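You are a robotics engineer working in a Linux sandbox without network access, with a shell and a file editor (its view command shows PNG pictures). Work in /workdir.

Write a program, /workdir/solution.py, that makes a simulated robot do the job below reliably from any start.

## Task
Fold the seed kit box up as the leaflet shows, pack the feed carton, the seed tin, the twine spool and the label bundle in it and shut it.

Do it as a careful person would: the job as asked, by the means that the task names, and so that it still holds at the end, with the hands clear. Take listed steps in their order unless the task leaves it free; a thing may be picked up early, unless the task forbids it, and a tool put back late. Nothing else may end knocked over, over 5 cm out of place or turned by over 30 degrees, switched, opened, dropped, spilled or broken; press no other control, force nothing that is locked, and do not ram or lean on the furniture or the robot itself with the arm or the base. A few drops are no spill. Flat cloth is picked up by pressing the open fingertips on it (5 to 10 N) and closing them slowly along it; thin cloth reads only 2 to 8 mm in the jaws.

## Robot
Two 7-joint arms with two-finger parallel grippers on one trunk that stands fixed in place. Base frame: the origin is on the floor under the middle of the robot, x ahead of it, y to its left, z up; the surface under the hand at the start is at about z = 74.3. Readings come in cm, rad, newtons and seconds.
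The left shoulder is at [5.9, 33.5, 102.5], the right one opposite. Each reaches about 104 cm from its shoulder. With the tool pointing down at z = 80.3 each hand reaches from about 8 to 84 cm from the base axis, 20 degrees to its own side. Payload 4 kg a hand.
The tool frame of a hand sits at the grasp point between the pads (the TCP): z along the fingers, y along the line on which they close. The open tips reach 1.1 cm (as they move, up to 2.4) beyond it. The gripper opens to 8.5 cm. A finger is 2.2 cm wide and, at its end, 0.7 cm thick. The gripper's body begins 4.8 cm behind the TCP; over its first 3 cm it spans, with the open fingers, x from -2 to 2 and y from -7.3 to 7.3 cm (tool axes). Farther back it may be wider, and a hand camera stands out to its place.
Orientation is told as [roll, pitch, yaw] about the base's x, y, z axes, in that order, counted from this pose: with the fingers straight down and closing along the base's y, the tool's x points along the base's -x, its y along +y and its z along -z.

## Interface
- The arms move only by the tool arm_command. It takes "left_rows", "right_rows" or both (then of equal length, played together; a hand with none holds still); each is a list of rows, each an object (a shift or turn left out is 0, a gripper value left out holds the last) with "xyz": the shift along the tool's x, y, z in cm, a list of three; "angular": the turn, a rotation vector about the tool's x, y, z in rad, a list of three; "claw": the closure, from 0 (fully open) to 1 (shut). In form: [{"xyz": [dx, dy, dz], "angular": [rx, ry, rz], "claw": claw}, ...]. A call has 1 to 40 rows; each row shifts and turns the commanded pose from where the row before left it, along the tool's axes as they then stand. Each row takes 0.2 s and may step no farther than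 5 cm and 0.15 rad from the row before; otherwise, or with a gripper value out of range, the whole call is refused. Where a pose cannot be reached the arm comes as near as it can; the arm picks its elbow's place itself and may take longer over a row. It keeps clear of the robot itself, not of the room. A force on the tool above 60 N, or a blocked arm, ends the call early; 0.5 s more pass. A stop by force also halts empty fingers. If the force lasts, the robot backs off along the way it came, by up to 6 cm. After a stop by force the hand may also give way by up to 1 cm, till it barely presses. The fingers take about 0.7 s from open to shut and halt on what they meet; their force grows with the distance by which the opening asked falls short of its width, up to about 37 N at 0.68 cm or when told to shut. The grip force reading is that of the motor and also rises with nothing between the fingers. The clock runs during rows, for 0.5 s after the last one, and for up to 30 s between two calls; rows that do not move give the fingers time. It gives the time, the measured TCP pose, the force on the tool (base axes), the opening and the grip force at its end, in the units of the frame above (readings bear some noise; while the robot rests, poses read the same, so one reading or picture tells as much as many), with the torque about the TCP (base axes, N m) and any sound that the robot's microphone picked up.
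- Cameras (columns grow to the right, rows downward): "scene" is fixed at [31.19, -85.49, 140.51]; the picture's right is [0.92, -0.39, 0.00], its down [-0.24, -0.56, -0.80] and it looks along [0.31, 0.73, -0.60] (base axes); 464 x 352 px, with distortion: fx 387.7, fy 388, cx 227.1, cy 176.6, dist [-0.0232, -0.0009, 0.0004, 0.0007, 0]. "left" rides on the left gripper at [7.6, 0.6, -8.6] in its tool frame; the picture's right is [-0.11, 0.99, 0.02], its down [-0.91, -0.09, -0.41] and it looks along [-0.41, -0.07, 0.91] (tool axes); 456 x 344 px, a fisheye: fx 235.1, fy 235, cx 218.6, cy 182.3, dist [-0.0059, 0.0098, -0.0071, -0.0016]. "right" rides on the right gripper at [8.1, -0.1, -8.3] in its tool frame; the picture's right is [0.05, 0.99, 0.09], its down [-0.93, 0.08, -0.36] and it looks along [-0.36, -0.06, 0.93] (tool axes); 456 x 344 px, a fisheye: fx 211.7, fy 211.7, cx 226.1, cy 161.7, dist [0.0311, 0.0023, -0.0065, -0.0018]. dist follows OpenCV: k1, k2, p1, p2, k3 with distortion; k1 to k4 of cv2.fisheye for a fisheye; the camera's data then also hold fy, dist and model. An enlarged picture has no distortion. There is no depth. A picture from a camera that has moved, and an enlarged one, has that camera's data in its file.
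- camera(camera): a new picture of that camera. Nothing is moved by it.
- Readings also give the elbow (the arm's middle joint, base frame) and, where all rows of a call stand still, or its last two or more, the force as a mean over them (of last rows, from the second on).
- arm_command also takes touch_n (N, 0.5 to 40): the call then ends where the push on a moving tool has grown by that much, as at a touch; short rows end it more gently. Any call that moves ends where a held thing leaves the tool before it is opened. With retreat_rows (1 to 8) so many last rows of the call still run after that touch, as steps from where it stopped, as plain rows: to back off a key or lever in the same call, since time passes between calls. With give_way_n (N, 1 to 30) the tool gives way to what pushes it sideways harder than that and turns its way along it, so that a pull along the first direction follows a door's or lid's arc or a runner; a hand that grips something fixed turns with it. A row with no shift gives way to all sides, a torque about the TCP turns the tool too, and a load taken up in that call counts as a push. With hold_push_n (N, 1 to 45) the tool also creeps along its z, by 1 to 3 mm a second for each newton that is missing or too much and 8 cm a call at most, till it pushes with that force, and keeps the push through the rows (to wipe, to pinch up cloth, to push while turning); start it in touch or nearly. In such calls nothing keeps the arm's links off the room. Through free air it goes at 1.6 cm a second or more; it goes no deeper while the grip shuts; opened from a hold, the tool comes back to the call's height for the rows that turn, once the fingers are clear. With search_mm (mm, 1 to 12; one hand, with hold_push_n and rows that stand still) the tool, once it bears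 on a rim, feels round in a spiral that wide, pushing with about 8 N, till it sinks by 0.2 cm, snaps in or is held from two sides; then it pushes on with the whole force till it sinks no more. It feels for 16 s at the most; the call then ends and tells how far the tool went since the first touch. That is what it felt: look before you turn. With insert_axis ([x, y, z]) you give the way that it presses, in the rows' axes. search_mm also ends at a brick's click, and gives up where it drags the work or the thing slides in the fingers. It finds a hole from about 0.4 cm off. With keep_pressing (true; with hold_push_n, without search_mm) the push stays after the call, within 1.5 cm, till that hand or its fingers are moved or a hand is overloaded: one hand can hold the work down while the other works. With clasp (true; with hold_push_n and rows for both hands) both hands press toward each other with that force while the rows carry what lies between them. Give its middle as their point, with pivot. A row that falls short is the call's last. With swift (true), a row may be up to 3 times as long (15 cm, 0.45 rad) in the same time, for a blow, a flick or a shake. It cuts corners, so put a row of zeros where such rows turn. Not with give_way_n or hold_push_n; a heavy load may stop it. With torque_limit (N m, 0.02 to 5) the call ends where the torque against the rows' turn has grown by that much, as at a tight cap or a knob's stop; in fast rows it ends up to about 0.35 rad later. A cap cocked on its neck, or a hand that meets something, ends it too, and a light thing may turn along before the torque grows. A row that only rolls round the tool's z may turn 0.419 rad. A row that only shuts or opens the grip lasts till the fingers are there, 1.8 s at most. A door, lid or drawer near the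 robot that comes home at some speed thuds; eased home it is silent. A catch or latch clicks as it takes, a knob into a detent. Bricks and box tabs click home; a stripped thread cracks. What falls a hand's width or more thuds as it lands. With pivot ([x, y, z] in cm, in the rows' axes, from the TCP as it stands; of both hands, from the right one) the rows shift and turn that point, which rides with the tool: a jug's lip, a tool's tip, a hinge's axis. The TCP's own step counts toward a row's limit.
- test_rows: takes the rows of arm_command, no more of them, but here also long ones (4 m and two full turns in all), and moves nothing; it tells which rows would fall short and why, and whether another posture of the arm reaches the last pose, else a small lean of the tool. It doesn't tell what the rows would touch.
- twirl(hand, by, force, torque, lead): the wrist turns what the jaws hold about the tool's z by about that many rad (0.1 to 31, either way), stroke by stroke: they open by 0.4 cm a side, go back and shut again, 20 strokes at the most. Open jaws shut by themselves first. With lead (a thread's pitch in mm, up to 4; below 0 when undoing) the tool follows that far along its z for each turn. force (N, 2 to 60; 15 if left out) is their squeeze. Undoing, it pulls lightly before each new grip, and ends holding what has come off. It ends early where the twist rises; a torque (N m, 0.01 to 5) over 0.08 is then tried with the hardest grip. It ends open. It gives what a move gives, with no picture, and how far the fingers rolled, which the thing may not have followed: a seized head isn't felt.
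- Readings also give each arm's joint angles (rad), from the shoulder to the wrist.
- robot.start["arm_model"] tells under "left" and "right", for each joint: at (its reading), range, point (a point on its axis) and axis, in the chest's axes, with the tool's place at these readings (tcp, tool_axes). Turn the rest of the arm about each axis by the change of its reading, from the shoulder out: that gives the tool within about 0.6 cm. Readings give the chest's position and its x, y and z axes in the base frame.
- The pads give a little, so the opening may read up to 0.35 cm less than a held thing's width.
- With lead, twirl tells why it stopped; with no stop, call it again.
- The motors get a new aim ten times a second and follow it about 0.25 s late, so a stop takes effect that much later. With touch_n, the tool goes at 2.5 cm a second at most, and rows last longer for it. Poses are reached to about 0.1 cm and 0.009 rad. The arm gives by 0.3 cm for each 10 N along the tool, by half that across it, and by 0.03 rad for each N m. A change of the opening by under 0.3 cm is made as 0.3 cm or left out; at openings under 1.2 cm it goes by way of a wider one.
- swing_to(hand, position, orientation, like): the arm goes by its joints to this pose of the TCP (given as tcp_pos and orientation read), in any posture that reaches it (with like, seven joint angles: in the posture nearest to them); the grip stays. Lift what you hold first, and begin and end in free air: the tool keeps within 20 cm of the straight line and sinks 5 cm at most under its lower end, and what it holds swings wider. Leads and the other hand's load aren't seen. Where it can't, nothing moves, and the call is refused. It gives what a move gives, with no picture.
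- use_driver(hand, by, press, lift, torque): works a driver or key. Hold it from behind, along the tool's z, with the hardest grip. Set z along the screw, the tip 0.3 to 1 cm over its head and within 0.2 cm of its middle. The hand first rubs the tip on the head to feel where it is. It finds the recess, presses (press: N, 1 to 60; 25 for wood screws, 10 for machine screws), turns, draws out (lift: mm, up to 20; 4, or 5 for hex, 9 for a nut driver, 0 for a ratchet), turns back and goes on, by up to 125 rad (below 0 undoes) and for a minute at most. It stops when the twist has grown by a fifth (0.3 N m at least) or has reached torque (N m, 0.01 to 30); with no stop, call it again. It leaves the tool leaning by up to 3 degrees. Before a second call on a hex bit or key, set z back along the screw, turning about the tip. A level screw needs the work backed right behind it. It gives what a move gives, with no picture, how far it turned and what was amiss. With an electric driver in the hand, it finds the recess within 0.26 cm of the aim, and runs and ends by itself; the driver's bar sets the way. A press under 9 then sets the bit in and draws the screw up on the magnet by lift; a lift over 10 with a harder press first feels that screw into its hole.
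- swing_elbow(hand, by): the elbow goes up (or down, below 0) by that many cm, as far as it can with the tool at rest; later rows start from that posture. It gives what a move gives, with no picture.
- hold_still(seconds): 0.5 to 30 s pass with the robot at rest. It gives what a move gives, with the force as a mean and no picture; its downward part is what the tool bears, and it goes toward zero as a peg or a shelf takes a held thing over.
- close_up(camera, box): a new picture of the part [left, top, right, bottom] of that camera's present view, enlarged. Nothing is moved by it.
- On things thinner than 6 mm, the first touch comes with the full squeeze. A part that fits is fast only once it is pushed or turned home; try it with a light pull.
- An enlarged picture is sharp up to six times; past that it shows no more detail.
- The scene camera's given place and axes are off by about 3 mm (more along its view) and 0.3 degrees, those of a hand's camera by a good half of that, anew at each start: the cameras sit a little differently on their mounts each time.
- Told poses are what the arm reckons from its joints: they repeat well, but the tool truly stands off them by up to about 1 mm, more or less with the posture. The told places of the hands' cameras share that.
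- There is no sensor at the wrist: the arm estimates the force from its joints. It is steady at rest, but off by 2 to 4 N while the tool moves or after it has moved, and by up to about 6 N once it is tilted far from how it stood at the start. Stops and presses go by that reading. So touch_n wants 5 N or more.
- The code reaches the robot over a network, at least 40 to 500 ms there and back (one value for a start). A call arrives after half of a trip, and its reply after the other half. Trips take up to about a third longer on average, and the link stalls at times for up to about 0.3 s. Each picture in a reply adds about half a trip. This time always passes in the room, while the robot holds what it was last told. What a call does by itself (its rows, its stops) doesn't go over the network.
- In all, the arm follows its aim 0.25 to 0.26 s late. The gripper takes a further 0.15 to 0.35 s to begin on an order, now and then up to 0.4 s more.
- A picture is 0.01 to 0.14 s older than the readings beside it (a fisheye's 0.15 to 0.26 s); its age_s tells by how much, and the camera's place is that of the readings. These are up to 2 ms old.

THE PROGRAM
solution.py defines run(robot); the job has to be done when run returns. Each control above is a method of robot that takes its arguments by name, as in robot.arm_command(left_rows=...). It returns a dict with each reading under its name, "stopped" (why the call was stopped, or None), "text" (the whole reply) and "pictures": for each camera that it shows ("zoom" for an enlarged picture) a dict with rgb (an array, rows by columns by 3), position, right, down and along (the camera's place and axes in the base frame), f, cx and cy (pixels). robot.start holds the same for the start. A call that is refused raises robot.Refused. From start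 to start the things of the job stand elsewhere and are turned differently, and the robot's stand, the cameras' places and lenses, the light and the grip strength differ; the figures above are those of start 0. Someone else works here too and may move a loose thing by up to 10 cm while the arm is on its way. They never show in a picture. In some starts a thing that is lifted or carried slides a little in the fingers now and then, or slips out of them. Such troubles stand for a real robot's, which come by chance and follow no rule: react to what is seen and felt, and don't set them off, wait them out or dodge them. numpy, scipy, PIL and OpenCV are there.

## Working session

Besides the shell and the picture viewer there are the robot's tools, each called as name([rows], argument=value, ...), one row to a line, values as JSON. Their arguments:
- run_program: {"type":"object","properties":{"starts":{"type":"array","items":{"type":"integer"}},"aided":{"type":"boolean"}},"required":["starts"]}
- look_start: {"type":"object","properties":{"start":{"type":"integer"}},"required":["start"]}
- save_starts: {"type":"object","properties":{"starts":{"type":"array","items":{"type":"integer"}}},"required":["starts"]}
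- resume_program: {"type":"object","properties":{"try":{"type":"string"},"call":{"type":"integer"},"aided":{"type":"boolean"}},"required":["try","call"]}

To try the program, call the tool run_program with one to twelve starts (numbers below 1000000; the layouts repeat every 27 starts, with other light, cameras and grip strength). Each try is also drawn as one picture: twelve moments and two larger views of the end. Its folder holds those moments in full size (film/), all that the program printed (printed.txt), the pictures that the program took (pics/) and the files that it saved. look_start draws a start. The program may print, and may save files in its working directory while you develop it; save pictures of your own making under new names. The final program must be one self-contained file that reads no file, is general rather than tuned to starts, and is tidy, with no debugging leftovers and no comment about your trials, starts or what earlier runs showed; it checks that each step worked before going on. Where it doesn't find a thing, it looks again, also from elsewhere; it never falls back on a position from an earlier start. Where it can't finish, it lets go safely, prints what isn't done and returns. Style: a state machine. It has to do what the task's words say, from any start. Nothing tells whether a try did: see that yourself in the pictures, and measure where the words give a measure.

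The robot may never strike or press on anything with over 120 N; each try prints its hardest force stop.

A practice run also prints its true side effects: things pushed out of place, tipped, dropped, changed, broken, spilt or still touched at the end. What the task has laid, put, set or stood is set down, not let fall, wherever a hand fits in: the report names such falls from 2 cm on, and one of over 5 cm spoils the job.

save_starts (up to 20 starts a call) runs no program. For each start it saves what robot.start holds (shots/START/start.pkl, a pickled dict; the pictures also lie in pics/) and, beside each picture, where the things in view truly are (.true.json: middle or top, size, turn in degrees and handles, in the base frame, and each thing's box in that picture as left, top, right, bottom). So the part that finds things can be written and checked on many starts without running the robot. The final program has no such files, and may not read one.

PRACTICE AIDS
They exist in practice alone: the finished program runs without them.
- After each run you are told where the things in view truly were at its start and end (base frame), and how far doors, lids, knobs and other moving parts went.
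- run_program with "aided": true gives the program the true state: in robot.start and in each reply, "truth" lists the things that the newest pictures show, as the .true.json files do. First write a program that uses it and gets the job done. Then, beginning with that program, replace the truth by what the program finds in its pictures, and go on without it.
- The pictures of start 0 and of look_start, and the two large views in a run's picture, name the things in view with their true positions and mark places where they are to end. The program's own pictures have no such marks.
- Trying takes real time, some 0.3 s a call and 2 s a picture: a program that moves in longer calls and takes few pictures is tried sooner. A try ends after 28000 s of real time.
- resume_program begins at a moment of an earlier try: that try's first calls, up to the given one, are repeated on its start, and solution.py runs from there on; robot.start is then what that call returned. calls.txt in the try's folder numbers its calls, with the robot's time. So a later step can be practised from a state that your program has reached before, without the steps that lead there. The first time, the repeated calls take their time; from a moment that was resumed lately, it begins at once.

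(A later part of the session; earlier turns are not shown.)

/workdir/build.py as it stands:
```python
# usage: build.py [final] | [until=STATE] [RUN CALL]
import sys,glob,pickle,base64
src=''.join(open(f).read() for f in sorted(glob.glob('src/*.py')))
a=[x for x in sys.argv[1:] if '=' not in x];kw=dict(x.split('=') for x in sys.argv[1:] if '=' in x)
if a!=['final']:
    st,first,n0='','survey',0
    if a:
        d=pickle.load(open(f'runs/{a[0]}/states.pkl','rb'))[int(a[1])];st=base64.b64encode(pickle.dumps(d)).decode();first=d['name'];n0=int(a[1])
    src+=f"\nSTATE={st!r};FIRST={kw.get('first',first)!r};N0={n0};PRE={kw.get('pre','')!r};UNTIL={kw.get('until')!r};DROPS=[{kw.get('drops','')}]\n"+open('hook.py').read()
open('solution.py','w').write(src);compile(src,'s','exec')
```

```bash
cd /workdir && cat src/f_job.py
```

```text
# ---------------------------------------------------------------------------- the job

SIDE_PANELS = {(name, side) for name in ("side", "front ear", "back ear") for side in (FAR, NEAR)}
LID_PANELS = {"back", "lid", "flap", ("wing", FAR), ("wing", NEAR)}
ONE_PLY, ASKEW, THREE_PLY = (0.15, 0.7), (0.15, 1.2), (0.7, 1.3)      # openings of jaws that hold card
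OVER_THINGS, OVER_RIM, OVER_LID = 3, 6.9, 19
LID_REST = 37                         # the back wall's angle under the weight of the open lid


class Job:
    """What is known of the table, and the moves that the states share."""

    def __init__(self, robot):
        self.robot, self.arms = robot, Arms(robot)
        self.mounts, self.tones = dict.fromkeys(HANDS, np.zeros(6)), dict.fromkeys(HANDS)
        self.box = self.edge = self.table = self.bare = None
        self.views, self.items, self.packed = [], {}, set()
        self.handled = set()          # panels that have been bent, whether or not their fold is finished
        self.loaded = None            # the hand that holds one of the things

    def go(self, front=None, back=None, **options):
        """Moves the hands at the box's front and back through poses in the box frame."""
        paths = zip(HANDS[::self.box.mirror], (front, back))
        return self.arms.move({hand: [self.box.place(pose) for pose in path] for hand, path in paths if path},
                              **options)

    def hand(self, role):
        return HANDS[::self.box.mirror][role == "back"]

    def view(self, hand):
        picture = self.robot.camera(camera=hand)["pictures"][hand]
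        return View(hand, picture, self.arms.measured(hand), self.mounts[hand], self.tones[hand])

    def overview(self, stands):
        """Pictures of both cameras from high above the table."""
        views = []
        for x, y in stands:
            self.arms.move({hand: [Pose((x, y * side, 106), upright(0), WIDE)] for hand, side in SIDES.items()},
                           rest=2)
            views += [self.view(hand) for hand in HANDS]
        return views

    def look(self):
        """Finds the box anew from above."""
        for hand in filter(self.arms.flipped, HANDS):
            self.arms.reset(hand)
        self.go([Pose((10, 0, 22), tool(180), WIDE), Pose((9, 0, 22), tool(90))],
                [Pose((-22, 0, 24), tool(180), WIDE), Pose(None, tool(270))], rest=2)
        self.views = [self.view(hand) for hand in HANDS]
        self.go([Pose(None, tool(180))], [Pose(None, tool(180))])
        self.arms.raise_elbows()
        folds = self.box.folds
        skip = {name for name in SIDE_PANELS if ("side", name[1]) in self.handled and "front" not in folds}
        if "back" in self.handled:
            skip |= LID_PANELS
        if "front" in self.handled and "front" not in folds:
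            skip |= {"front", "top", "inner"}
        box, agreement = fit_box(self.views, self.box, skip)
        if agreement < 0.6:
            rough = search_box(self.views, self.box, self.box.heading + np.arange(-40, 41, 4), 14)
            box, agreement = max((box, agreement), fit_box(self.views, rough, skip), key=lambda fit: fit[1])
        if agreement < 0.35:
            raise Setback("the box does not look as it should")
        self.box = box

    def gauge(self, name, angles):
        """Which of these angles of a crease suits the last look best; 0 if card and edges show it flat."""
        if name not in self.handled:
            return 0
        flat, bent = self.box.folded({name: 0}), [self.box.folded({name: angle}) for angle in angles]
        matches = [match_outline(view, flat, set(PANELS) - {name}, 0.6) for view in self.views]
        edges_seen = sum(2 * len(match[0]) - match[3] for match in matches) >= 0
        return likeliest(self.views, bent + [flat] if edges_seen else bent).folds[name]

    def confirm(self, changes, along_with=()):
        """Looks whether these creases have taken their folds, and notes them if so."""
        before = {name: angle for name, angle in self.box.folds.items() if name not in changes}
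        self.box = self.box.folded({**changes, **dict(along_with)})
        try:
            self.look()
            if not all(self.gauge(name, [angle]) for name, angle in changes.items()):
                raise Setback("the fold has not held")
        except Setback:
            self.box.folds = before
            raise

    def pinch(self, role, thickness=ONE_PLY):
        self.go(**{role: [Pose(gap=0)]}, rest=5)
        self.check_grip(role, thickness)

    def check_grip(self, role, thickness=ONE_PLY):
        for seconds in (2, 6, 15):
            if self.arms.measured(self.hand(role)).gap > thickness[1]:
                self.arms.wait(seconds)
        if not thickness[0] < self.arms.measured(self.hand(role)).gap < thickness[1]:
            raise Setback("the fingers do not hold the card")

    def crease(self, role, poses, seconds):
        """Bends a pinched panel well past its place and holds it there, since card springs back."""
        self.go(**{role: poses}, step=1)
        self.arms.wait(seconds)
        self.check_grip(role)

    def release(self, role, pose, gap=3):
        self.go(**{role: [Pose(gap=gap)]}, rest=3)
        self.go(**{role: [pose.backed(8)]})

    def carry(self, role, pose, box):
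        """Slides the box to a new place by the wall that is pinched."""
        self.box = box
        self.go(**{role: [pose]}, step=0.8, turn=2.5)

    def at_edge(self):
        """The place where the blank's near side juts out over the table's edge."""
        y = 3 * self.box.mirror
        edge = np.polyval(self.edge, y)
        return self.box.moved(min(edge + np.interp(edge, (28, 33), (8.5, 7.5)), 49.5), y,
                              90 * self.box.mirror - np.degrees(np.arctan(self.edge[0])))

    def at_work(self, margin=0.7, nearest=49):
        """The place straight before the robot where the base lies wholly on the table."""
        y = 3 * self.box.mirror
        edge = np.polyval(self.edge, (y - BASE_U, y + BASE_U)).max()
        return self.box.moved(max(nearest, edge + BASE_V + margin), y, 90 * self.box.mirror)

    def let_go(self):
        """Sets down what is held, opens the fingers and draws both hands clear."""
        arms = self.arms
        if self.loaded:
            tip = arms.aims[self.loaded].tip
            with suppress(Setback):
                arms.move({self.loaded: [Pose(np.array([*tip[:2], self.table.z + 0.3]))]}, step=0.5, touch=6)
            self.loaded = None
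        for hand in sorted(HANDS, key=lambda hand: -arms.aims[hand].tip[2]):
            pose = arms.measured(hand)
            clear = pose.opened(None).backed(8)
            for goal in (Pose(gap=pose.gap + 2.5 if pose.gap > 0.1 else 0), clear,
                         clear.shifted(max(0, 97 - clear.tip[2]) * Z)):
                with suppress(Setback):
                    arms.move({hand: [goal]}, step=1.5, rest=3)
        for hand in HANDS:
            with suppress(Setback, self.robot.Refused):
                arms.reset(hand)

    def find_items(self, views, names, maybe_on_edge=False):
        """Notes where these things are and where the table is free of tall ones."""
        self.items.update({name: find_item(name, views, self.box, None, maybe_on_edge) for name in names})
        self.table = table_grid(self.box.origin[2], 0.4)
        gaps = [self.lane([self.box]), *self.gaps_to_items().values()]
        self.bare = bare_table(views, self.table) | (np.min(gaps, axis=0) < 1.5)

    def search_items(self, names):
        """Looks all over the table for these things, if need be also from other places."""
        rounds, views = (((65, 28), (44, 26)), ((62, 46), (40, 46)), ((60, 14), (42, 14))), []
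        for stands in rounds:
            views += self.overview(stands)
            self.find_items(views, names, stands == rounds[-1])
            names = [name for name in names if self.items[name] is None]
            if not names:
                return
        raise Setback(f"the {names[0]} is nowhere to be seen")

    def lane(self, boxes):
        """For each cell of the table, how far it is from the card of any of these boxes."""
        slabs = self.box.slabs().values()
        return self.table.distance(self.table.fill(box.to_base(slab) for box in boxes for slab in slabs))

    def inland(self):
        """For each cell of the table, how far it is from the near edge."""
        return self.table.points[..., 0] - np.polyval(self.edge, self.table.points[..., 1])

    def gaps_to_items(self):
        return {name: np.linalg.norm(self.table.points - seen.foot, axis=2) - KINDS[name].radius
                for name, seen in self.items.items() if seen}

    def gaps_to_obstacles(self):
        """For each cell of the table, how far it is from what stands there and is no part of the job."""
        return self.table.distance(~self.bare & (self.inland() > 2))

    def clearance(self, name):
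        """For each cell of the table, how far it is from anything but this thing and flat card."""
        upstanding = self.table.fill(self.box.to_base(slab) for slab in self.box.slabs().values()
                                     if slab[..., 2].max() > 1)
        others = [gaps for other, gaps in self.gaps_to_items().items() if other != name]
        return np.min([self.table.distance(~self.bare | upstanding), *others], axis=0)

    def free_spot(self, name, lane):
        """The nearest place for a thing that is well clear of everything and within reach."""
        foot, cells = self.items[name].foot, self.table.points
        stretch = np.linalg.norm((cells - self.arms.shoulders[HANDS[int(foot[1] < 0)]])[..., :2], axis=2)
        room = np.min([lane - 3.5, self.clearance(name) - 4, self.inland() - 4, 70 - stretch, stretch - 22], axis=0)
        merit = 12 * np.minimum(room, KINDS[name].radius) - np.linalg.norm(cells - foot, axis=2)
        return cells.reshape(-1, 3)[merit.argmax()]

    def in_box(self, point):
        return "front" in self.box.folds and (np.abs(self.box.from_base(point)[:2]) < (BASE_U, BASE_V)).all()

    def stowed(self, name):
        """Whether a thing lies flat in its place, clear of where the wings and the flap come down."""
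        seen, kind = self.items[name], KINDS[name]
        middle = self.box.from_base(seen.foot)[:2]
        across = np.abs(spin(Z, seen.across) @ U @ self.box.axes)[:2]
        extent = seen.width / 2 if kind.is_round else (seen.width * across + seen.length * across[::-1]) / 2
        inside = (middle + extent < (6.7, 9)).all() and (middle - extent > (-7.6, -9)).all()
        return inside and not seen.on_edge and np.linalg.norm(middle - kind.place) < 1.1

    def way_in(self, point):
        """The way of a thing from this place to above the box's rim: low and round the lid, where there is room."""
        if self.in_box(point):
            return [point + OVER_RIM * Z]
        u, v, _ = self.box.from_base(point)
        side = NEAR if v > 0 and u > -30 else FAR
        corners = [(max(u, -34), 18 * side), (0, 18 * side)] if u < 0 else [(min(u, 16), np.clip(v, -18, 18))]
        way = [self.box.to_base((*corner, OVER_THINGS)) for corner in [(u, v), *corners]]
        room = self.table.read(self.gaps_to_obstacles(), np.linspace(way[:-1], way[1:], 20))
        if room.min() < min(7, room[0, 0] - 1):
            return [point + OVER_LID * Z, self.box.origin + OVER_LID * Z]
        return [*way, way[-1] + (OVER_RIM - OVER_THINGS) * Z]

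    def hover(self, name, hand=None):
        """Brings a hand over the thing and looks at it closely; gives that hand."""
        for _ in range(4):
            if self.items[name] is None:
                self.search_items([name])
            foot = self.items[name].foot
            if hand is None or foot[1] * SIDES[hand] < -12:
                hand = HANDS[int(foot[1] < 0)]
            other = HANDS[hand == "left"]
            above = Pose(foot + (-6, 0, 12), upright(0), WIDE)
            self.arms.move({hand: [above.shifted(10 * Z), above],
                            other: [Pose((44, 32 * SIDES[other], self.table.z + 24), upright(0))]}, rest=2)
            seen = self.items[name] = find_item(name, [self.view(hand)], self.box, foot)
            if seen and np.linalg.norm(seen.foot - foot) < 2:
                return hand
            self.rise(hand)
        raise Setback(f"the {name} is not where it was seen")

    def rise(self, hand):
        """Takes a hand straight up, above everything on the table."""
        pose = self.arms.aims[hand].opened(None)
        high = pose.shifted((self.table.z + 22 - pose.tip[2]) * Z)
        self.arms.move({hand: [high, Pose(None, upright(0))]})

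    def grasp_on(self, name, hand):
        """The pose with the jaws round a thing that leaves room for the fingers and the hand's camera."""
        seen = self.items[name]
        gap, across = min(seen.width + (1 if self.in_box(seen.foot) else 2), WIDE), seen.across
        if KINDS[name].is_round and not seen.on_edge:
            room, fingers = self.clearance(name), np.outer((-1, 1), (gap / 2 + 0.5, gap / 2 + 2)).ravel()
            across = max(sorted(range(0, 180, 15), key=lambda way: abs(way - 90)), key=lambda way: min(
                4, *self.table.read(room, seen.foot + np.outer(fingers, spin(Z, way) @ U))))
        arm = bearing(seen.foot - self.arms.shoulders[hand])
        axes = upright(arm + wrap(2 * (across + 90 - arm)) / 2)
        ahead, behind = self.table.read(self.gaps_to_obstacles(), seen.foot + np.outer((8, -8), axes[:, 0]))
        if ahead < min(5, behind):
            axes = axes @ spin(V, 15)     # leaning back lifts the camera and draws it in
        grasp = self.arms.within_reach(hand, Pose(seen.foot + (2 if seen.on_edge else 0.5) * Z, axes, gap))
        return grasp.shifted((gap / 2 * abs(grasp.axes[2, 1]) - shortening(seen.width)) * Z)

    def pick(self, name):
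        """Takes a thing gently by its sides; gives the hand."""
        hand = self.hover(name)
        seen, grasp = self.items[name], self.grasp_on(name, hand)
        self.arms.move({hand: [grasp.shifted(10 * Z), grasp.backed(6)]}, rest=2)
        now = find_item(name, [self.view(hand)], self.box, seen.foot, False)
        if now and not seen.on_edge and np.linalg.norm(now.foot - seen.foot) > 1.6:
            self.items[name] = now
            raise Setback(f"the {name} has been moved")
        floor = 2 * HALF * self.in_box(seen.foot)
        if not self.arms.move({hand: [grasp.shifted(floor * Z)]}, step=0.5, touch=8):
            # The thing may be lying on another one.
            floor = self.arms.aims[hand].tip[2] - grasp.tip[2] + 0.4
            if floor > 2.9:
                raise Setback(f"a finger came down on something by the {name}")
            self.arms.move({hand: [grasp.shifted(floor * Z)]})
        self.items[name] = seen._replace(foot=seen.foot + floor * Z)
        for squeeze in (0.6, 0.95):
            self.arms.move({hand: [Pose(gap=seen.width - squeeze)]}, rest=6)
            if self.arms.grips(hand):
                return hand
        raise Setback(f"the fingers have missed the {name}")

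    def transfer(self, name, goal, jaws=None):
        """Sets a thing down on the goal, if asked with the jaws along a bearing; gives the hand."""
        hand = self.loaded = self.pick(name)
        grasp, width, seen = self.arms.aims[hand], self.arms.measured(hand).gap, self.items[name]
        if seen.on_edge:
            goal, jaws = self.free_spot(name, self.lane([self.box])), None
        turn = 0 if jaws is None else wrap(2 * (jaws - bearing(grasp.axes[:, 1]))) / 2
        twist = wrap(bearing(grasp.axes[:, 0]) - bearing(goal - self.arms.shoulders[hand])) + turn
        if abs(twist) > 120:
            turn -= 180 * np.sign(twist)
        halfway, down = (grasp.turned(Z, share * turn, seen.foot).shifted(goal - seen.foot) for share in (0.5, 1))
        way = [seen.foot + OVER_THINGS * Z, goal + OVER_THINGS * Z]
        if self.in_box(seen.foot) or self.in_box(goal):
            way = self.way_in(seen.foot) + self.way_in(goal)[::-1]
        path = [grasp.backed(2.5), *(grasp.shifted(point - seen.foot) for point in way[:-1]),
                halfway.shifted((way[-2] + way[-1]) / 2 - goal),
                down.shifted(way[-1] - goal), down.shifted(2.8 * Z)]
        if seen.on_edge:
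            axis = down.axes[:, 0] * np.sign(down.axes[:, 1] @ (self.arms.shoulders[hand] - goal))
            down = down.turned(axis, 35, goal).shifted(0.5 * Z)
        try:
            self.arms.move({hand: path}, step=2, loaded=hand)
            self.arms.move({hand: [down.shifted(-0.1 * Z)]}, step=0.4, touch=6, loaded=hand)
        except Slip:
            self.loaded = None
            raise
        finally:
            self.items[name] = seen._replace(foot=np.array([*self.arms.measured(hand).tip[:2], self.table.z]))
        self.arms.move({hand: [Pose(gap=width + (3 if seen.on_edge else 0.9))]}, rest=4)
        self.loaded = None
        self.arms.move({hand: [down.backed(7)]}, step=1.5)
        self.rise(hand)
        if seen.on_edge:
            raise Setback(f"the {name} stood on edge and had to be laid flat first")
        return hand
```

```bash
cd /workdir && cat src/g_states.py
```

```text
# ---------------------------------------------------------------------------- the states

class State(Enum):
    SURVEY = "find the blank and the things"
    MAKE_ROOM = "put the things out of the blank's way"
    SLIDE = "draw the blank to the table's edge"
    FAR_SIDE = "fold the far side up"
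    NEAR_SIDE = "fold the near side up"
    FRONT_EARS = "turn the front ears in"
    BACK_EARS = "turn the back ears in"
    FRONT_WALL = "roll the front wall over the ears"
    LATCH = "press the tabs into their slots"
    BACK_WALL = "fold the back wall up"
    WINGS = "fold the lid's wings"
    FLAP = "fold the lid's flap"
    PACK = "pack the things"
    SHUT = "shut the lid"
    DONE = "nothing"


def survey(job):
    """Finds the blank, the table's height and edge and the things, and calibrates the cameras."""
    arms = job.arms
    views = [job.view(hand) for hand in HANDS]
    for hand in HANDS:
        arms.reset(hand)
    views += job.overview(((42, 24), (65, 28)) if job.box is None else ((46, 14), (62, 16)))
    for first in (0, 1):
        learn_tones(views[first::2])
    rough = search_box(views[2:], Box((54, 0, TABLE_HEIGHT), 90, {}), range(0, 360, 4), 22)
    job.tones = {hand: learn_tones(views[first::2], rough) for first, hand in enumerate(HANDS)}
    job.box, agreement = fit_box(views, rough, free_height=True)
    if agreement < 0.35:
        raise Setback("no flat blank is to be seen")
    x, y, z = job.box.origin
    arms.move({"left": [Pose((x - 4, y + 4, z + 2), upright(0), 0)], "right": [Pose((45, -30, z + 25))]})
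    if arms.move({"left": [Pose((x - 4, y + 4, z - 1.5))]}, step=0.15, touch=6):
        raise Setback("the table is not where it seemed")
    job.box.origin[2] = arms.measured("left").tip[2] - 2 * HALF
    arms.move({hand: [Pose((x - 2, y - 5 * job.box.mirror + 14 * side, z + 22), upright(0), WIDE)]
               for hand, side in SIDES.items()}, rest=2)
    views += [job.view(hand) for hand in HANDS]
    if fit_box(views[-2:], job.box)[1] < 0.35:
        raise Setback("the blank has been moved")
    job.mounts = calibrate(views, job.box)
    job.box = fit_box(views[-2:], job.box)[0]
    job.edge = find_table_edge(views[2:6], job.box)
    job.find_items(views[2:6], KINDS)
    return State.MAKE_ROOM


def make_room(job):
    """Puts aside the things that the blank would run into."""
    missing = [name for name in KINDS if job.items[name] is None]
    if missing:
        job.search_items(missing)
    stops = [(*box.origin[:2], job.box.heading + wrap(box.heading - job.box.heading))
             for box in (job.box, job.at_edge(), job.at_work())]
    places = np.vstack([np.linspace(*stops[:2], 12), np.linspace(*stops[1:], 6)])
    lane = job.lane([job.box.moved(*place) for place in places])
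    for name, kind in KINDS.items():
        if job.table.read(lane, job.items[name].foot[None])[0] < kind.radius + 2:
            job.transfer(name, job.free_spot(name, lane))
    planned = job.box
    job.look()
    if job.box.gap_to(planned) > 2:
        raise Setback("the blank has been moved")
    return State.SLIDE


def slide(job):
    """Draws the blank to the table's edge with a fingertip in each notch behind the back ears."""
    swapped = job.box.mirror * wrap(job.box.heading) > 97
    sides = dict(zip(HANDS[::job.box.mirror], (FAR, NEAR) if swapped else (NEAR, FAR)))

    def fingertip(hand, u, v, z):
        axes = tool(180 + 20 * sides[hand], 14 if hand == job.hand("front") else 0)
        pose = job.arms.within_reach(hand, job.box.place(Pose((u, sides[hand] * v, z), axes, 0)))
        return pose.shifted(corner_drop(pose.axes) * Z)

    def both(near, far, **options):
        return job.arms.move({hand: [fingertip(hand, *point) for point in (near if side == NEAR else far)]
                              for hand, side in sides.items()}, **options)

    over, beside = [(-15.6, 13.6, 14), (-15.6, 13.6, 0.7)], [(-15.6, 13.6, -0.2)]
    near_notch, far_notch = [(-14.95, 12.65, -0.2)], [(-14.8, 12.3, -0.2)]
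    job.arms.splay_elbows()
    both(over, over, step=2)
    both(beside + near_notch, beside + far_notch, step=0.4)
    job.box = job.at_edge()
    both(near_notch, far_notch, step=0.8, turn=2.3)
    both([(-15.4, 13.6, 0), (-15.4, 13.6, 1.5), (-12, 8, 1.5), (-12, 8, 0)], far_notch, step=1.5)
    both([(-12, 8, 0), (-12, 8, 3), (-15, 13, 16)], [(-15.4, 13.6, 0), (-15.4, 13.6, 3), (-15, 13, 16)], step=1.5)
    job.go([Pose((8, 13 * sides[job.hand("front")], 20))])
    job.look()
    if job.box.gap_to(job.at_edge()) > 3:
        raise Setback("the blank has not come along")
    return State.FAR_SIDE


def fold_far_side(job):
    """Tips the blank over the table's edge, bites the raised far side and folds it up."""
    def wall(angle):
        return on_side(FAR, angle, 0, 30, 90, 3.1)

    name = ("side", FAR)
    standing = job.gauge(name, (40, 60, 85))
    if standing:
        job.go([wall(max(standing, 60)).backed(8).opened(WIDE), wall(max(standing, 60))])
    elif job.box.gap_to(job.at_edge()) > 3:
        return State.MAKE_ROOM
    else:
        tilt, brink = 14, job.box.origin[0] - np.polyval(job.edge, job.box.origin[1])
        raised = np.array([0, brink + 0.3 - (brink + 15) * cos(tilt), (brink + 15) * sin(tilt)])
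        bite, presser = biting(raised, tool(90, 30, -31), WIDE, 2.4), resting(-3, 14.2, 2 * HALF, tool(180, -12))
        job.go([Pose((10, -8, 14), bite.axes, WIDE), bite.shifted(3 * Z), bite],
               [presser.shifted((-5, 0, 12)), presser.shifted(3 * Z), presser.shifted(0.4 * Z)])
        job.go(back=[presser.shifted(-((13.2 - brink) * sin(tilt) + 0.15) * Z)], step=0.3)
        job.go([Pose(gap=1.5)], rest=4)
        job.go(back=[presser.shifted(5 * Z), Pose((-20, 0, 14), tool(180))])
    job.pinch("front", ASKEW)
    job.handled.add(name)
    job.go([wall(angle) for angle in np.linspace(max(standing, 60), 90, 3)], step=1)
    job.check_grip("front")
    job.carry("front", wall(90), job.at_work())
    job.crease("front", [wall(angle) for angle in np.linspace(100, 147, 5)], 11)
    job.go([wall(angle) for angle in np.linspace(135, 86, 5)], step=1)
    job.release("front", wall(86))
    job.confirm({name: 86})
    return State.NEAR_SIDE


def fold_near_side(job):
    """Raises the blank's front by the far wall, bites the near side and folds it up."""
    def wall(angle):
        return on_side(NEAR, angle, 4, -15, 270, 2.8)

    name = ("side", NEAR)
    standing = job.gauge(name, (40, 60, 80))
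    start, holder = wall(max(standing, 55)), on_side(FAR, 88, 2, 25, 90, 3.0, 0.2)
    job.arms.splay_elbows()
    job.go([holder.backed(8).opened(4.2), holder], [Pose((-12, 12, 16), tool(225), 6)])
    job.pinch("front")
    job.carry("front", holder, job.at_work())
    if standing:
        job.go(back=[start.backed(7).opened(WIDE), start])
    else:
        bite = biting(np.array([4, 14.97, 0]), tool(270, -15, 35), 6, 1.7).turned(V, -15, REAR_CREASE)
        job.go([holder.shifted(0.2 * Z).turned(V, -15, REAR_CREASE)], turn=3.5)
        job.go(back=[bite.shifted((-2, -1, 8)), bite.shifted(2.5 * Z), bite], step=1.5)
        job.go(back=[Pose(gap=2.8)], rest=4)
        job.go([holder], [start], step=0.5, turn=3)
    job.pinch("back", ASKEW)
    job.handled.add(name)
    job.release("front", holder)
    job.go([Pose((22, -5, 16), tool(180))])
    job.crease("back", [wall(angle) for angle in np.linspace(max(standing, 55), 135, 8)], 9)
    job.go(back=[wall(angle) for angle in np.linspace(124, 80, 5)], step=1)
    job.release("back", wall(80))
    job.confirm({name: 80})
    return State.FRONT_EARS


def fold_ears(job, kind, end, bend, rest, grip):
    """Turns in the two ears at one end while the other hand pins the base."""
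    worker, helper = ("front", "back")[::end]
    pin = resting(-6 * end, 0, 2 * HALF, tool(180, -35 * end))
    job.go(**{helper: [pin.shifted(8 * Z), pin.shifted(0.4 * Z)]}, step=2)
    job.go(**{helper: [pin.shifted(-0.5 * Z)]}, step=0.4)
    for side in (FAR, NEAR):
        if (kind, side) in job.box.folds:
            continue
        start = job.gauge((kind, side), (15, 45, 75))
        bending = [on_ear(end, side, angle, grip) for angle in np.linspace(start, bend, 12)]
        easing = [on_ear(end, side, angle, grip) for angle in np.linspace(bend, rest + 3, 6)]
        job.go(**{worker: [bending[0].backed(7).opened(WIDE if start else 4.2), bending[0]]})
        job.pinch(worker)
        job.handled.add((kind, side))
        job.crease(worker, bending, 7)
        job.go(**{worker: easing})
        job.release(worker, easing[-1], 2.5)
        job.box = job.box.folded({(kind, side): rest})
    job.go(**{helper: [pin.shifted((end, 0, 8))], worker: [Pose((14 * end, 0, 16), tool(180))]})
    job.confirm({(kind, FAR): rest, (kind, NEAR): rest})


def fold_front_ears(job):
    fold_ears(job, "front ear", 1, 140, 82, 3.7)
    return State.BACK_EARS


def fold_back_ears(job):
    fold_ears(job, "back ear", -1, 152, 90, 4.3)
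    return State.FRONT_WALL


def roll_front_wall(job):
    """Raises the front wall, rolls the inner wall over the ears and squeezes the two together."""
    def wall(angle, lift=0.15):
        return on_side(NEAR, angle, -2, -22, 90, 2.8, lift)

    near, far = Pose((6.55, 4.8, 2.2), tool(180, 0, 35)), Pose((7.1, -5, 1.2), tool(180, 0, -15))
    shapes = [job.box.folded({"front": front, "top": top, "inner": inner})
              for front in (0, 20, 35, 50) for top, inner in ((0, 0), (52, 22))]
    bent = "front" in job.handled and likeliest(job.views, shapes).folds["top"] > 0
    job.arms.splay_elbows()
    job.go([Pose((24, 0, 12), tool(270, 28), 0), Pose((24, 0, 6)), Pose((22, 0, 4))],
           [Pose((-8, 10, 14), wall(80).axes, 4.2), wall(80).backed(7), wall(80)])
    job.pinch("back")
    job.go(back=[wall(90), wall(90, 0.4).turned(V, -14, REAR_CREASE)], turn=3.5)
    job.go([by_edge((17.8, -3, 2), tool(270, 28), -U)], step=1.5)
    job.handled.add("front")
    job.go(back=[wall(90, -0.4)], turn=3)
    job.go(rolling_path(bent), step=0.5, turn=3.5)
    job.release("back", wall(88), 2.5)
    job.go(back=[Pose((-8, 18, 12), tool(90, -10)), Pose((-4, 20, 12), tool(180, 0, 10), 5.5),
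                 near.shifted((0, 1.5, 6)), near], step=1.5)
    job.go(back=[near.shifted(1.05 * U).opened(0)], step=0.3, rest=8)
    # The tabs scrape over the base, which takes the grip of both hands.
    job.go([Pose((3, -6, 9)), far.backed(9).opened(4.6), far], step=1.5)
    job.go([far.shifted(0.5 * U).opened(0)], step=0.3, rest=12)
    job.check_grip("back", THREE_PLY)
    job.release("front", far.shifted(0.5 * U))
    job.release("back", near.shifted(1.05 * U))
    job.go([Pose((16, -5, 18))], [Pose((-14, 8, 18))])
    job.confirm({"front": 90}, {"top": 90, "inner": 90, ("side", FAR): 89, ("side", NEAR): 89,
                                ("front ear", FAR): 90, ("front ear", NEAR): 90})
    return State.LATCH


def latch(job):
    """Presses on the wall's top until both tabs have clicked into their slots."""
    for v in (0, 5, -5):
        if job.arms.clicks < 2:
            job.go([Pose((7.3, v, 9), tool(270), 0), Pose((7.3, v, 6))])
            job.go([Pose((7.3, v, 4.2))], step=0.3, rest=3)
            job.go([Pose((7.3, v, 9))])
    if job.arms.clicks < 2:
        hold_front_wall(job)
        raise Setback("the tabs have not clicked home")
    job.look()
    return State.BACK_WALL


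def hold_front_wall(job):
    job.go([ON_FRONT_WALL.backed(7).opened(3.4), ON_FRONT_WALL])
    job.pinch("front", THREE_PLY)


def raise_back_wall(job):
    """Tips the box forward, puts a finger under the lid and folds the back wall up by it."""
    def tipped(pose, angle):
        return pose.turned(V, angle, FRONT_CREASE)

    job.go(back=[Pose((-42, 0, 20), tool(90, -40), 0)])
    hold_front_wall(job)
    job.handled.add("back")
    job.go([tipped(ON_FRONT_WALL, angle) for angle in (13, 26, 40)])
    job.go(back=[tipped(on_lid(0, 0, 22, 110, 7), 40), tipped(on_lid(0, 0, 13, 112, 2.5), 40)])
    job.go([tipped(ON_FRONT_WALL, angle) for angle in (30, 20, 10, 0)],
           [tipped(on_lid(54 - 1.35 * angle, 0, 13, 70 + angle), angle) for angle in (30, 20, 10, 0)], step=1.5)
    job.go(back=[on_lid(66, 0, 13, 60), on_lid(78, 3, 13, 50), on_lid(90, 6, 13, 40)], step=1.5)
    job.arms.wait(8)
    job.go(back=[on_lid(70, 0, 13, 55), on_lid(54, 0, 13, 60), on_lid(36, 0, 13, 60, 1), on_lid(36, 0, 25, 55, 2),
                 Pose((-36, 0, 26), tool(135, -20))], step=1.5)
    job.release("front", ON_FRONT_WALL)
    job.confirm({"back": LID_REST})
    return State.WINGS


def fold_wings(job):
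    """Creases each wing, with the box turned so that the arm reaches round it."""
    starts = {side: job.gauge(("wing", side), (15, 50, 80)) for side in (FAR, NEAR)}
    hold_front_wall(job)
    for side, x, heading in ((FAR, 48, 74), (NEAR, 51, 105)):
        if ("wing", side) in job.box.folds:
            continue
        job.carry("front", ON_FRONT_WALL, job.box.moved(x, 3 * job.box.mirror, heading * job.box.mirror))
        start = starts[side]
        grasp = on_wing(side, start, LID_REST)
        job.go(back=[grasp.backed(9).shifted(7 * Z).opened(6.8), grasp.backed(7), grasp])
        job.pinch("back")
        job.handled.add(("wing", side))
        job.crease("back", [on_wing(side, angle, np.interp(angle, (start, 90), (LID_REST, 52)))
                            for angle in np.linspace(start, 152, 12)], 9)
        job.go(back=[on_wing(side, *angles) for angles in np.linspace((152, 52), (92, 42), 6)])
        job.release("back", on_wing(side, 90, 42), 2.5)
        job.box = job.box.folded({("wing", side): 89})
    job.go(back=[Pose((-30, 0, 28), tool(225, -20))])
    job.release("front", ON_FRONT_WALL)
    job.confirm({("wing", FAR): 89, ("wing", NEAR): 89})
    return State.FLAP


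def fold_flap(job):
    """Creases the lid's flap and puts the box in its place for packing."""
    start = job.gauge("flap", (10, 30, 55))
    job.arms.splay_elbows()
    hold_front_wall(job)
    grasp = on_flap(start, LID_REST)
    job.go(back=[grasp.backed(8).shifted(5 * Z).opened(6.8), grasp.backed(8), grasp])
    job.pinch("back")
    job.handled.add("flap")
    job.crease("back", [on_flap(angle, LID_REST) for angle in np.linspace(start, 100, 9)], 6)
    job.go(back=[on_flap(angle, LID_REST) for angle in np.linspace(100, 60, 5)])
    job.release("back", on_flap(60, LID_REST))
    job.carry("front", ON_FRONT_WALL, job.at_work(2, 41))
    job.release("front", ON_FRONT_WALL)
    job.confirm({"flap": 58})
    return State.PACK


def pack(job):
    """Lays the next thing in its place in the box and looks that it lies there."""
    name = next(name for name in KINDS if name not in job.packed)
    kind = KINDS[name]
    hand = job.transfer(name, job.box.to_base((*kind.place, 2 * HALF)), bearing(job.box.axes @ kind.jaws))
    job.rise(job.hover(name, hand))
    job.look()
    if not job.stowed(name):
        raise Setback(f"the {name} does not lie in its place in the box")
    job.packed.add(name)
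    return State.PACK if len(job.packed) < len(KINDS) else State.SHUT


def shut(job):
    """Brings the lid over, tucks the flap in behind the front wall and pushes the lid home."""
    pin = Pose((7.7, 0, 5.2), tool(180, 50), 0)
    job.go([pin.shifted((5, 0, 9)), pin.shifted(3 * Z), pin.shifted(1.2 * Z)],
           [Pose((-36, 0, 24), tool(90, -45), 0), on_lid(36, 0, 19, 58, 3), on_lid(36, 0, 13, 58, 1.5)])
    job.go([pin], step=0.4)
    job.handled.add("lid")
    job.go(back=[on_lid(55, 0, 13, 58), on_lid(75, 3, 13, 55), on_lid(90, 8, 12, 45), on_lid(90, 30, 10, 35)],
           step=1.2)
    job.go(back=[on_lid(90, 42, 8.5, 30), on_lid(90, 52, 7.5, 27), on_lid(90, 61, 7, 25)], step=0.6)
    job.go([Pose((9, 0, 6.8)), Pose((13, 0, 8)), Pose((12, 0, 16)), Pose((7, 0, 16), tool(180, 25), 4.8),
            astride_flap(60, 58, 1.5), astride_flap(61, 64)], step=1.5)
    backstop = [by_edge((u, 0, 4), tool(90, -25), U) for u in (-9.6, -8.1)]
    job.go(back=[on_lid(90, 61, 4, 25, 1), Pose((-11, 0, 7.5)), *backstop], step=1.2)
    job.go([astride_flap(61, flap) for flap in (70, 80, 90, 106)], step=0.5)
    job.go([astride_flap(lid, 106) for lid in (68, 77)], step=0.6)
    job.go([by_finger((2.9, 0, z), tool(180, lean), 4.8, -U) for z, lean in ((6.8, 12), (5.65, -3))],
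           step=0.4, turn=3.5, rest=3)
    job.arms.wait(8)
    blocked = job.box.from_base(job.arms.measured(job.hand("front")).tip)[2] > RIM + 0.3
    job.go([Pose((5, 0, 12)), Pose((10, 0, 22))], [Pose((-12, 0, 4)), Pose((-14, 0, 16), tool(90, -45), WIDE)],
           step=1.5, rest=2)
    slanting = job.view(job.hand("back"))
    job.confirm({"lid": 90}, {"back": 90, "flap": 90})
    ajar = [job.box.folded({"lid": lid, "flap": flap}) for lid, flap in ((85, 95), (75, 100), (85, 20))]
    if blocked or likeliest([slanting], [job.box, *ajar]) is not job.box:
        raise Setback("the lid does not lie flush")
    return State.DONE


ACTIONS = {
    State.SURVEY: survey, State.MAKE_ROOM: make_room, State.SLIDE: slide,
    State.FAR_SIDE: fold_far_side, State.NEAR_SIDE: fold_near_side,
    State.FRONT_EARS: fold_front_ears, State.BACK_EARS: fold_back_ears,
    State.FRONT_WALL: roll_front_wall, State.LATCH: latch, State.BACK_WALL: raise_back_wall,
    State.WINGS: fold_wings, State.FLAP: fold_flap, State.PACK: pack, State.SHUT: shut,
}
TRIES = 5


def run(robot):
    """Each state gives the next one.  After a setback the robot lets go, looks and tries that state again."""
    job, state = Job(robot), State.SURVEY
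    setbacks, unsure = Counter(), False
    while state is not State.DONE:
        try:
            if unsure and state is not State.SURVEY:
                job.look()
            state, unsure = ACTIONS[state](job), False
        except (Setback, robot.Refused) as trouble:
            print(f"Trying to {state.value}: {trouble}.")
            job.let_go()
            unsure = True
            setbacks[state, len(job.packed)] += 1
            if setbacks[state, len(job.packed)] == TRIES:
                states = list(ACTIONS)
                print("Not done:", "; ".join(left.value for left in states[states.index(state):]))
                print("Not packed:", ", ".join(name for name in KINDS if name not in job.packed) or "nothing")
                return
    print("The box is folded, packed and shut.")
```

```bash
cd /workdir && python3 build.py until=raise_back_wall && tail -60 hook.py && awk 'length>120{print FILENAME": "FNR}' src/*.py
```

```text
                    R=Rotation.from_euler('xyz',r[h+'_orientation']).as_matrix()@DOWN
                    o.append(f"{h[0]} {b.from_base(r[h+'_tcp_pos']+TIP*R[:,2]).round(1)} F{(r[h+'_contact_force']@b.axes).round().astype(int)} w{r[h+'_grip_width']} g{r[h+'_grasp_force']:.0f}")
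                print(s.n,k[:4],where,*o,s.err(),s.angles(),'STOP' if r.get('stopped') else '','|',*[np.degrees(r[h+'_joint angles']).round().astype(int) for h in HANDS],file=s.detail,flush=True)
            return r
        return call
def install(robot):
    spy=Spy(robot);saved=[];states={}
    init=Job.__init__
    def __init__(j,r):
        init(j,r);spy.job=j
        if STATE:
            d=pickle.loads(base64.b64decode(STATE));j.mounts,j.tones,j.edge,j.arms.clicks=d['mounts'],d['tones'],d['edge'],d['clicks']
            j.box=Box(*d['box']);j.handled=d['handled'];j.packed=d['packed'];j.items={k:v and (Sighting(*v) if len(v)>4 else Sighting(v[0],np.array([*v[1][:2],j.box.origin[2]]),v[2],5,v[3],False)) for k,v in d['items'].items()};j.table=table_grid(j.box.origin[2],.4)
            j.bare=np.unpackbits(d['bare'])[:j.table.points[...,0].size].reshape(j.table.points.shape[:2])>0
    Job.__init__=__init__
    view=Job.view
    def v(j,hand,*a):
        w=view(j,hand,*a);b=j.box
        saved.append((spy.n,hand,w.picture,tuple(w.pose),dict(spy.T),j.mounts[hand],j.tones[hand],b and (b.origin.copy(),b.heading,dict(b.folds))));return w
    Job.view=v
    mv=Arms.move;drops=list(DROPS)
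    def m(a,paths,step=3.0,*r,**k):
        h=k.get('loaded')
        if h and step==2 and drops and spy.job.box.folds:
            f=drops.pop(0)
            if f<0:
                j=spy.job;g=a.aims[h];w=a.measured(h).gap
                p=np.array([60,25*SIDES[h],j.table.z+w/2+.1]) if f==-1 else j.box.to_base((1,-6,6.3))
                up=Pose(p,upright(0));on=up.turned(V,-82,p)
                mv(a,{h:[g.shifted(12*Z),up.shifted(10*Z),on.shifted(8*Z),on]},2,5);mv(a,{h:[Pose(gap=w+1.5)]},rest=5)
                mv(a,{h:[on.shifted(9*Z),up.shifted(10*Z)]});print('EDGE at',spy.n);raise Slip('test edge')
            if f:
                P=a.plan(paths,step,7.5)[h][1:];n=int(f*len(P));w=a.measured(h).gap
                mv(a,{h:P[:n-1]+[P[n-1].opened(w+.6),P[n].opened(w+.6),P[min(n+1,len(P)-1)].opened(w-.6)]},2.1,7.6)
                a.wait(2);print('DROP at',spy.n,spy.job.box.from_base(a.aims[h].tip).round(1));raise Slip('test drop')
        return mv(a,paths,step,*r,**k)
    Arms.move=m
    def wrapstate(name,f):
        def g(j,*a):
            if j.bare is not None:
                states[spy.n]=dict(name=name,handled=set(j.handled),packed=set(j.packed),mounts=j.mounts,tones=j.tones,edge=j.edge,clicks=j.arms.clicks,box=(j.box.origin.copy(),j.box.heading,dict(j.box.folds)),items={k:v and tuple(v) for k,v in j.items.items()},bare=np.packbits(j.bare))
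            n=spy.n
            if name==UNTIL: raise KeyboardInterrupt
            try: return f(j,*a)
            except Setback: print(f"{n}-{spy.n} {name}",spy.err(),f"q{Q[0]:.2f}",spy.angles()); raise
            finally: print(f"== {n}-{spy.n} {name}",spy.err(),f"q{Q[0]:.2f}",spy.angles(),file=spy.detail)
        return g
    for k,f in list(ACTIONS.items()): ACTIONS[k]=wrapstate(f.__name__,f)
    if FIRST!='survey': ACTIONS[State.SURVEY]=lambda j: (exec(PRE),list(ACTIONS)[STATES.index(FIRST)])[1]
    def finish():
        pickle.dump(saved,open('views.pkl','wb'));pickle.dump(states,open('states.pkl','wb'))
        j=spy.job
        if j.box: print('box',j.box.origin,j.box.heading,'edge',j.edge,*[f"{n[:6]} {j.box.from_base(np.array(spy.T[n]['centre'])).round(1)}" for n in KINDS if n in spy.T])
    return spy,finish
def run(robot):
    spy,finish=install(robot)
    try: _run(spy)
    except KeyboardInterrupt: pass
    except Exception: print(traceback.format_exc()[-900:])
    finish()
```

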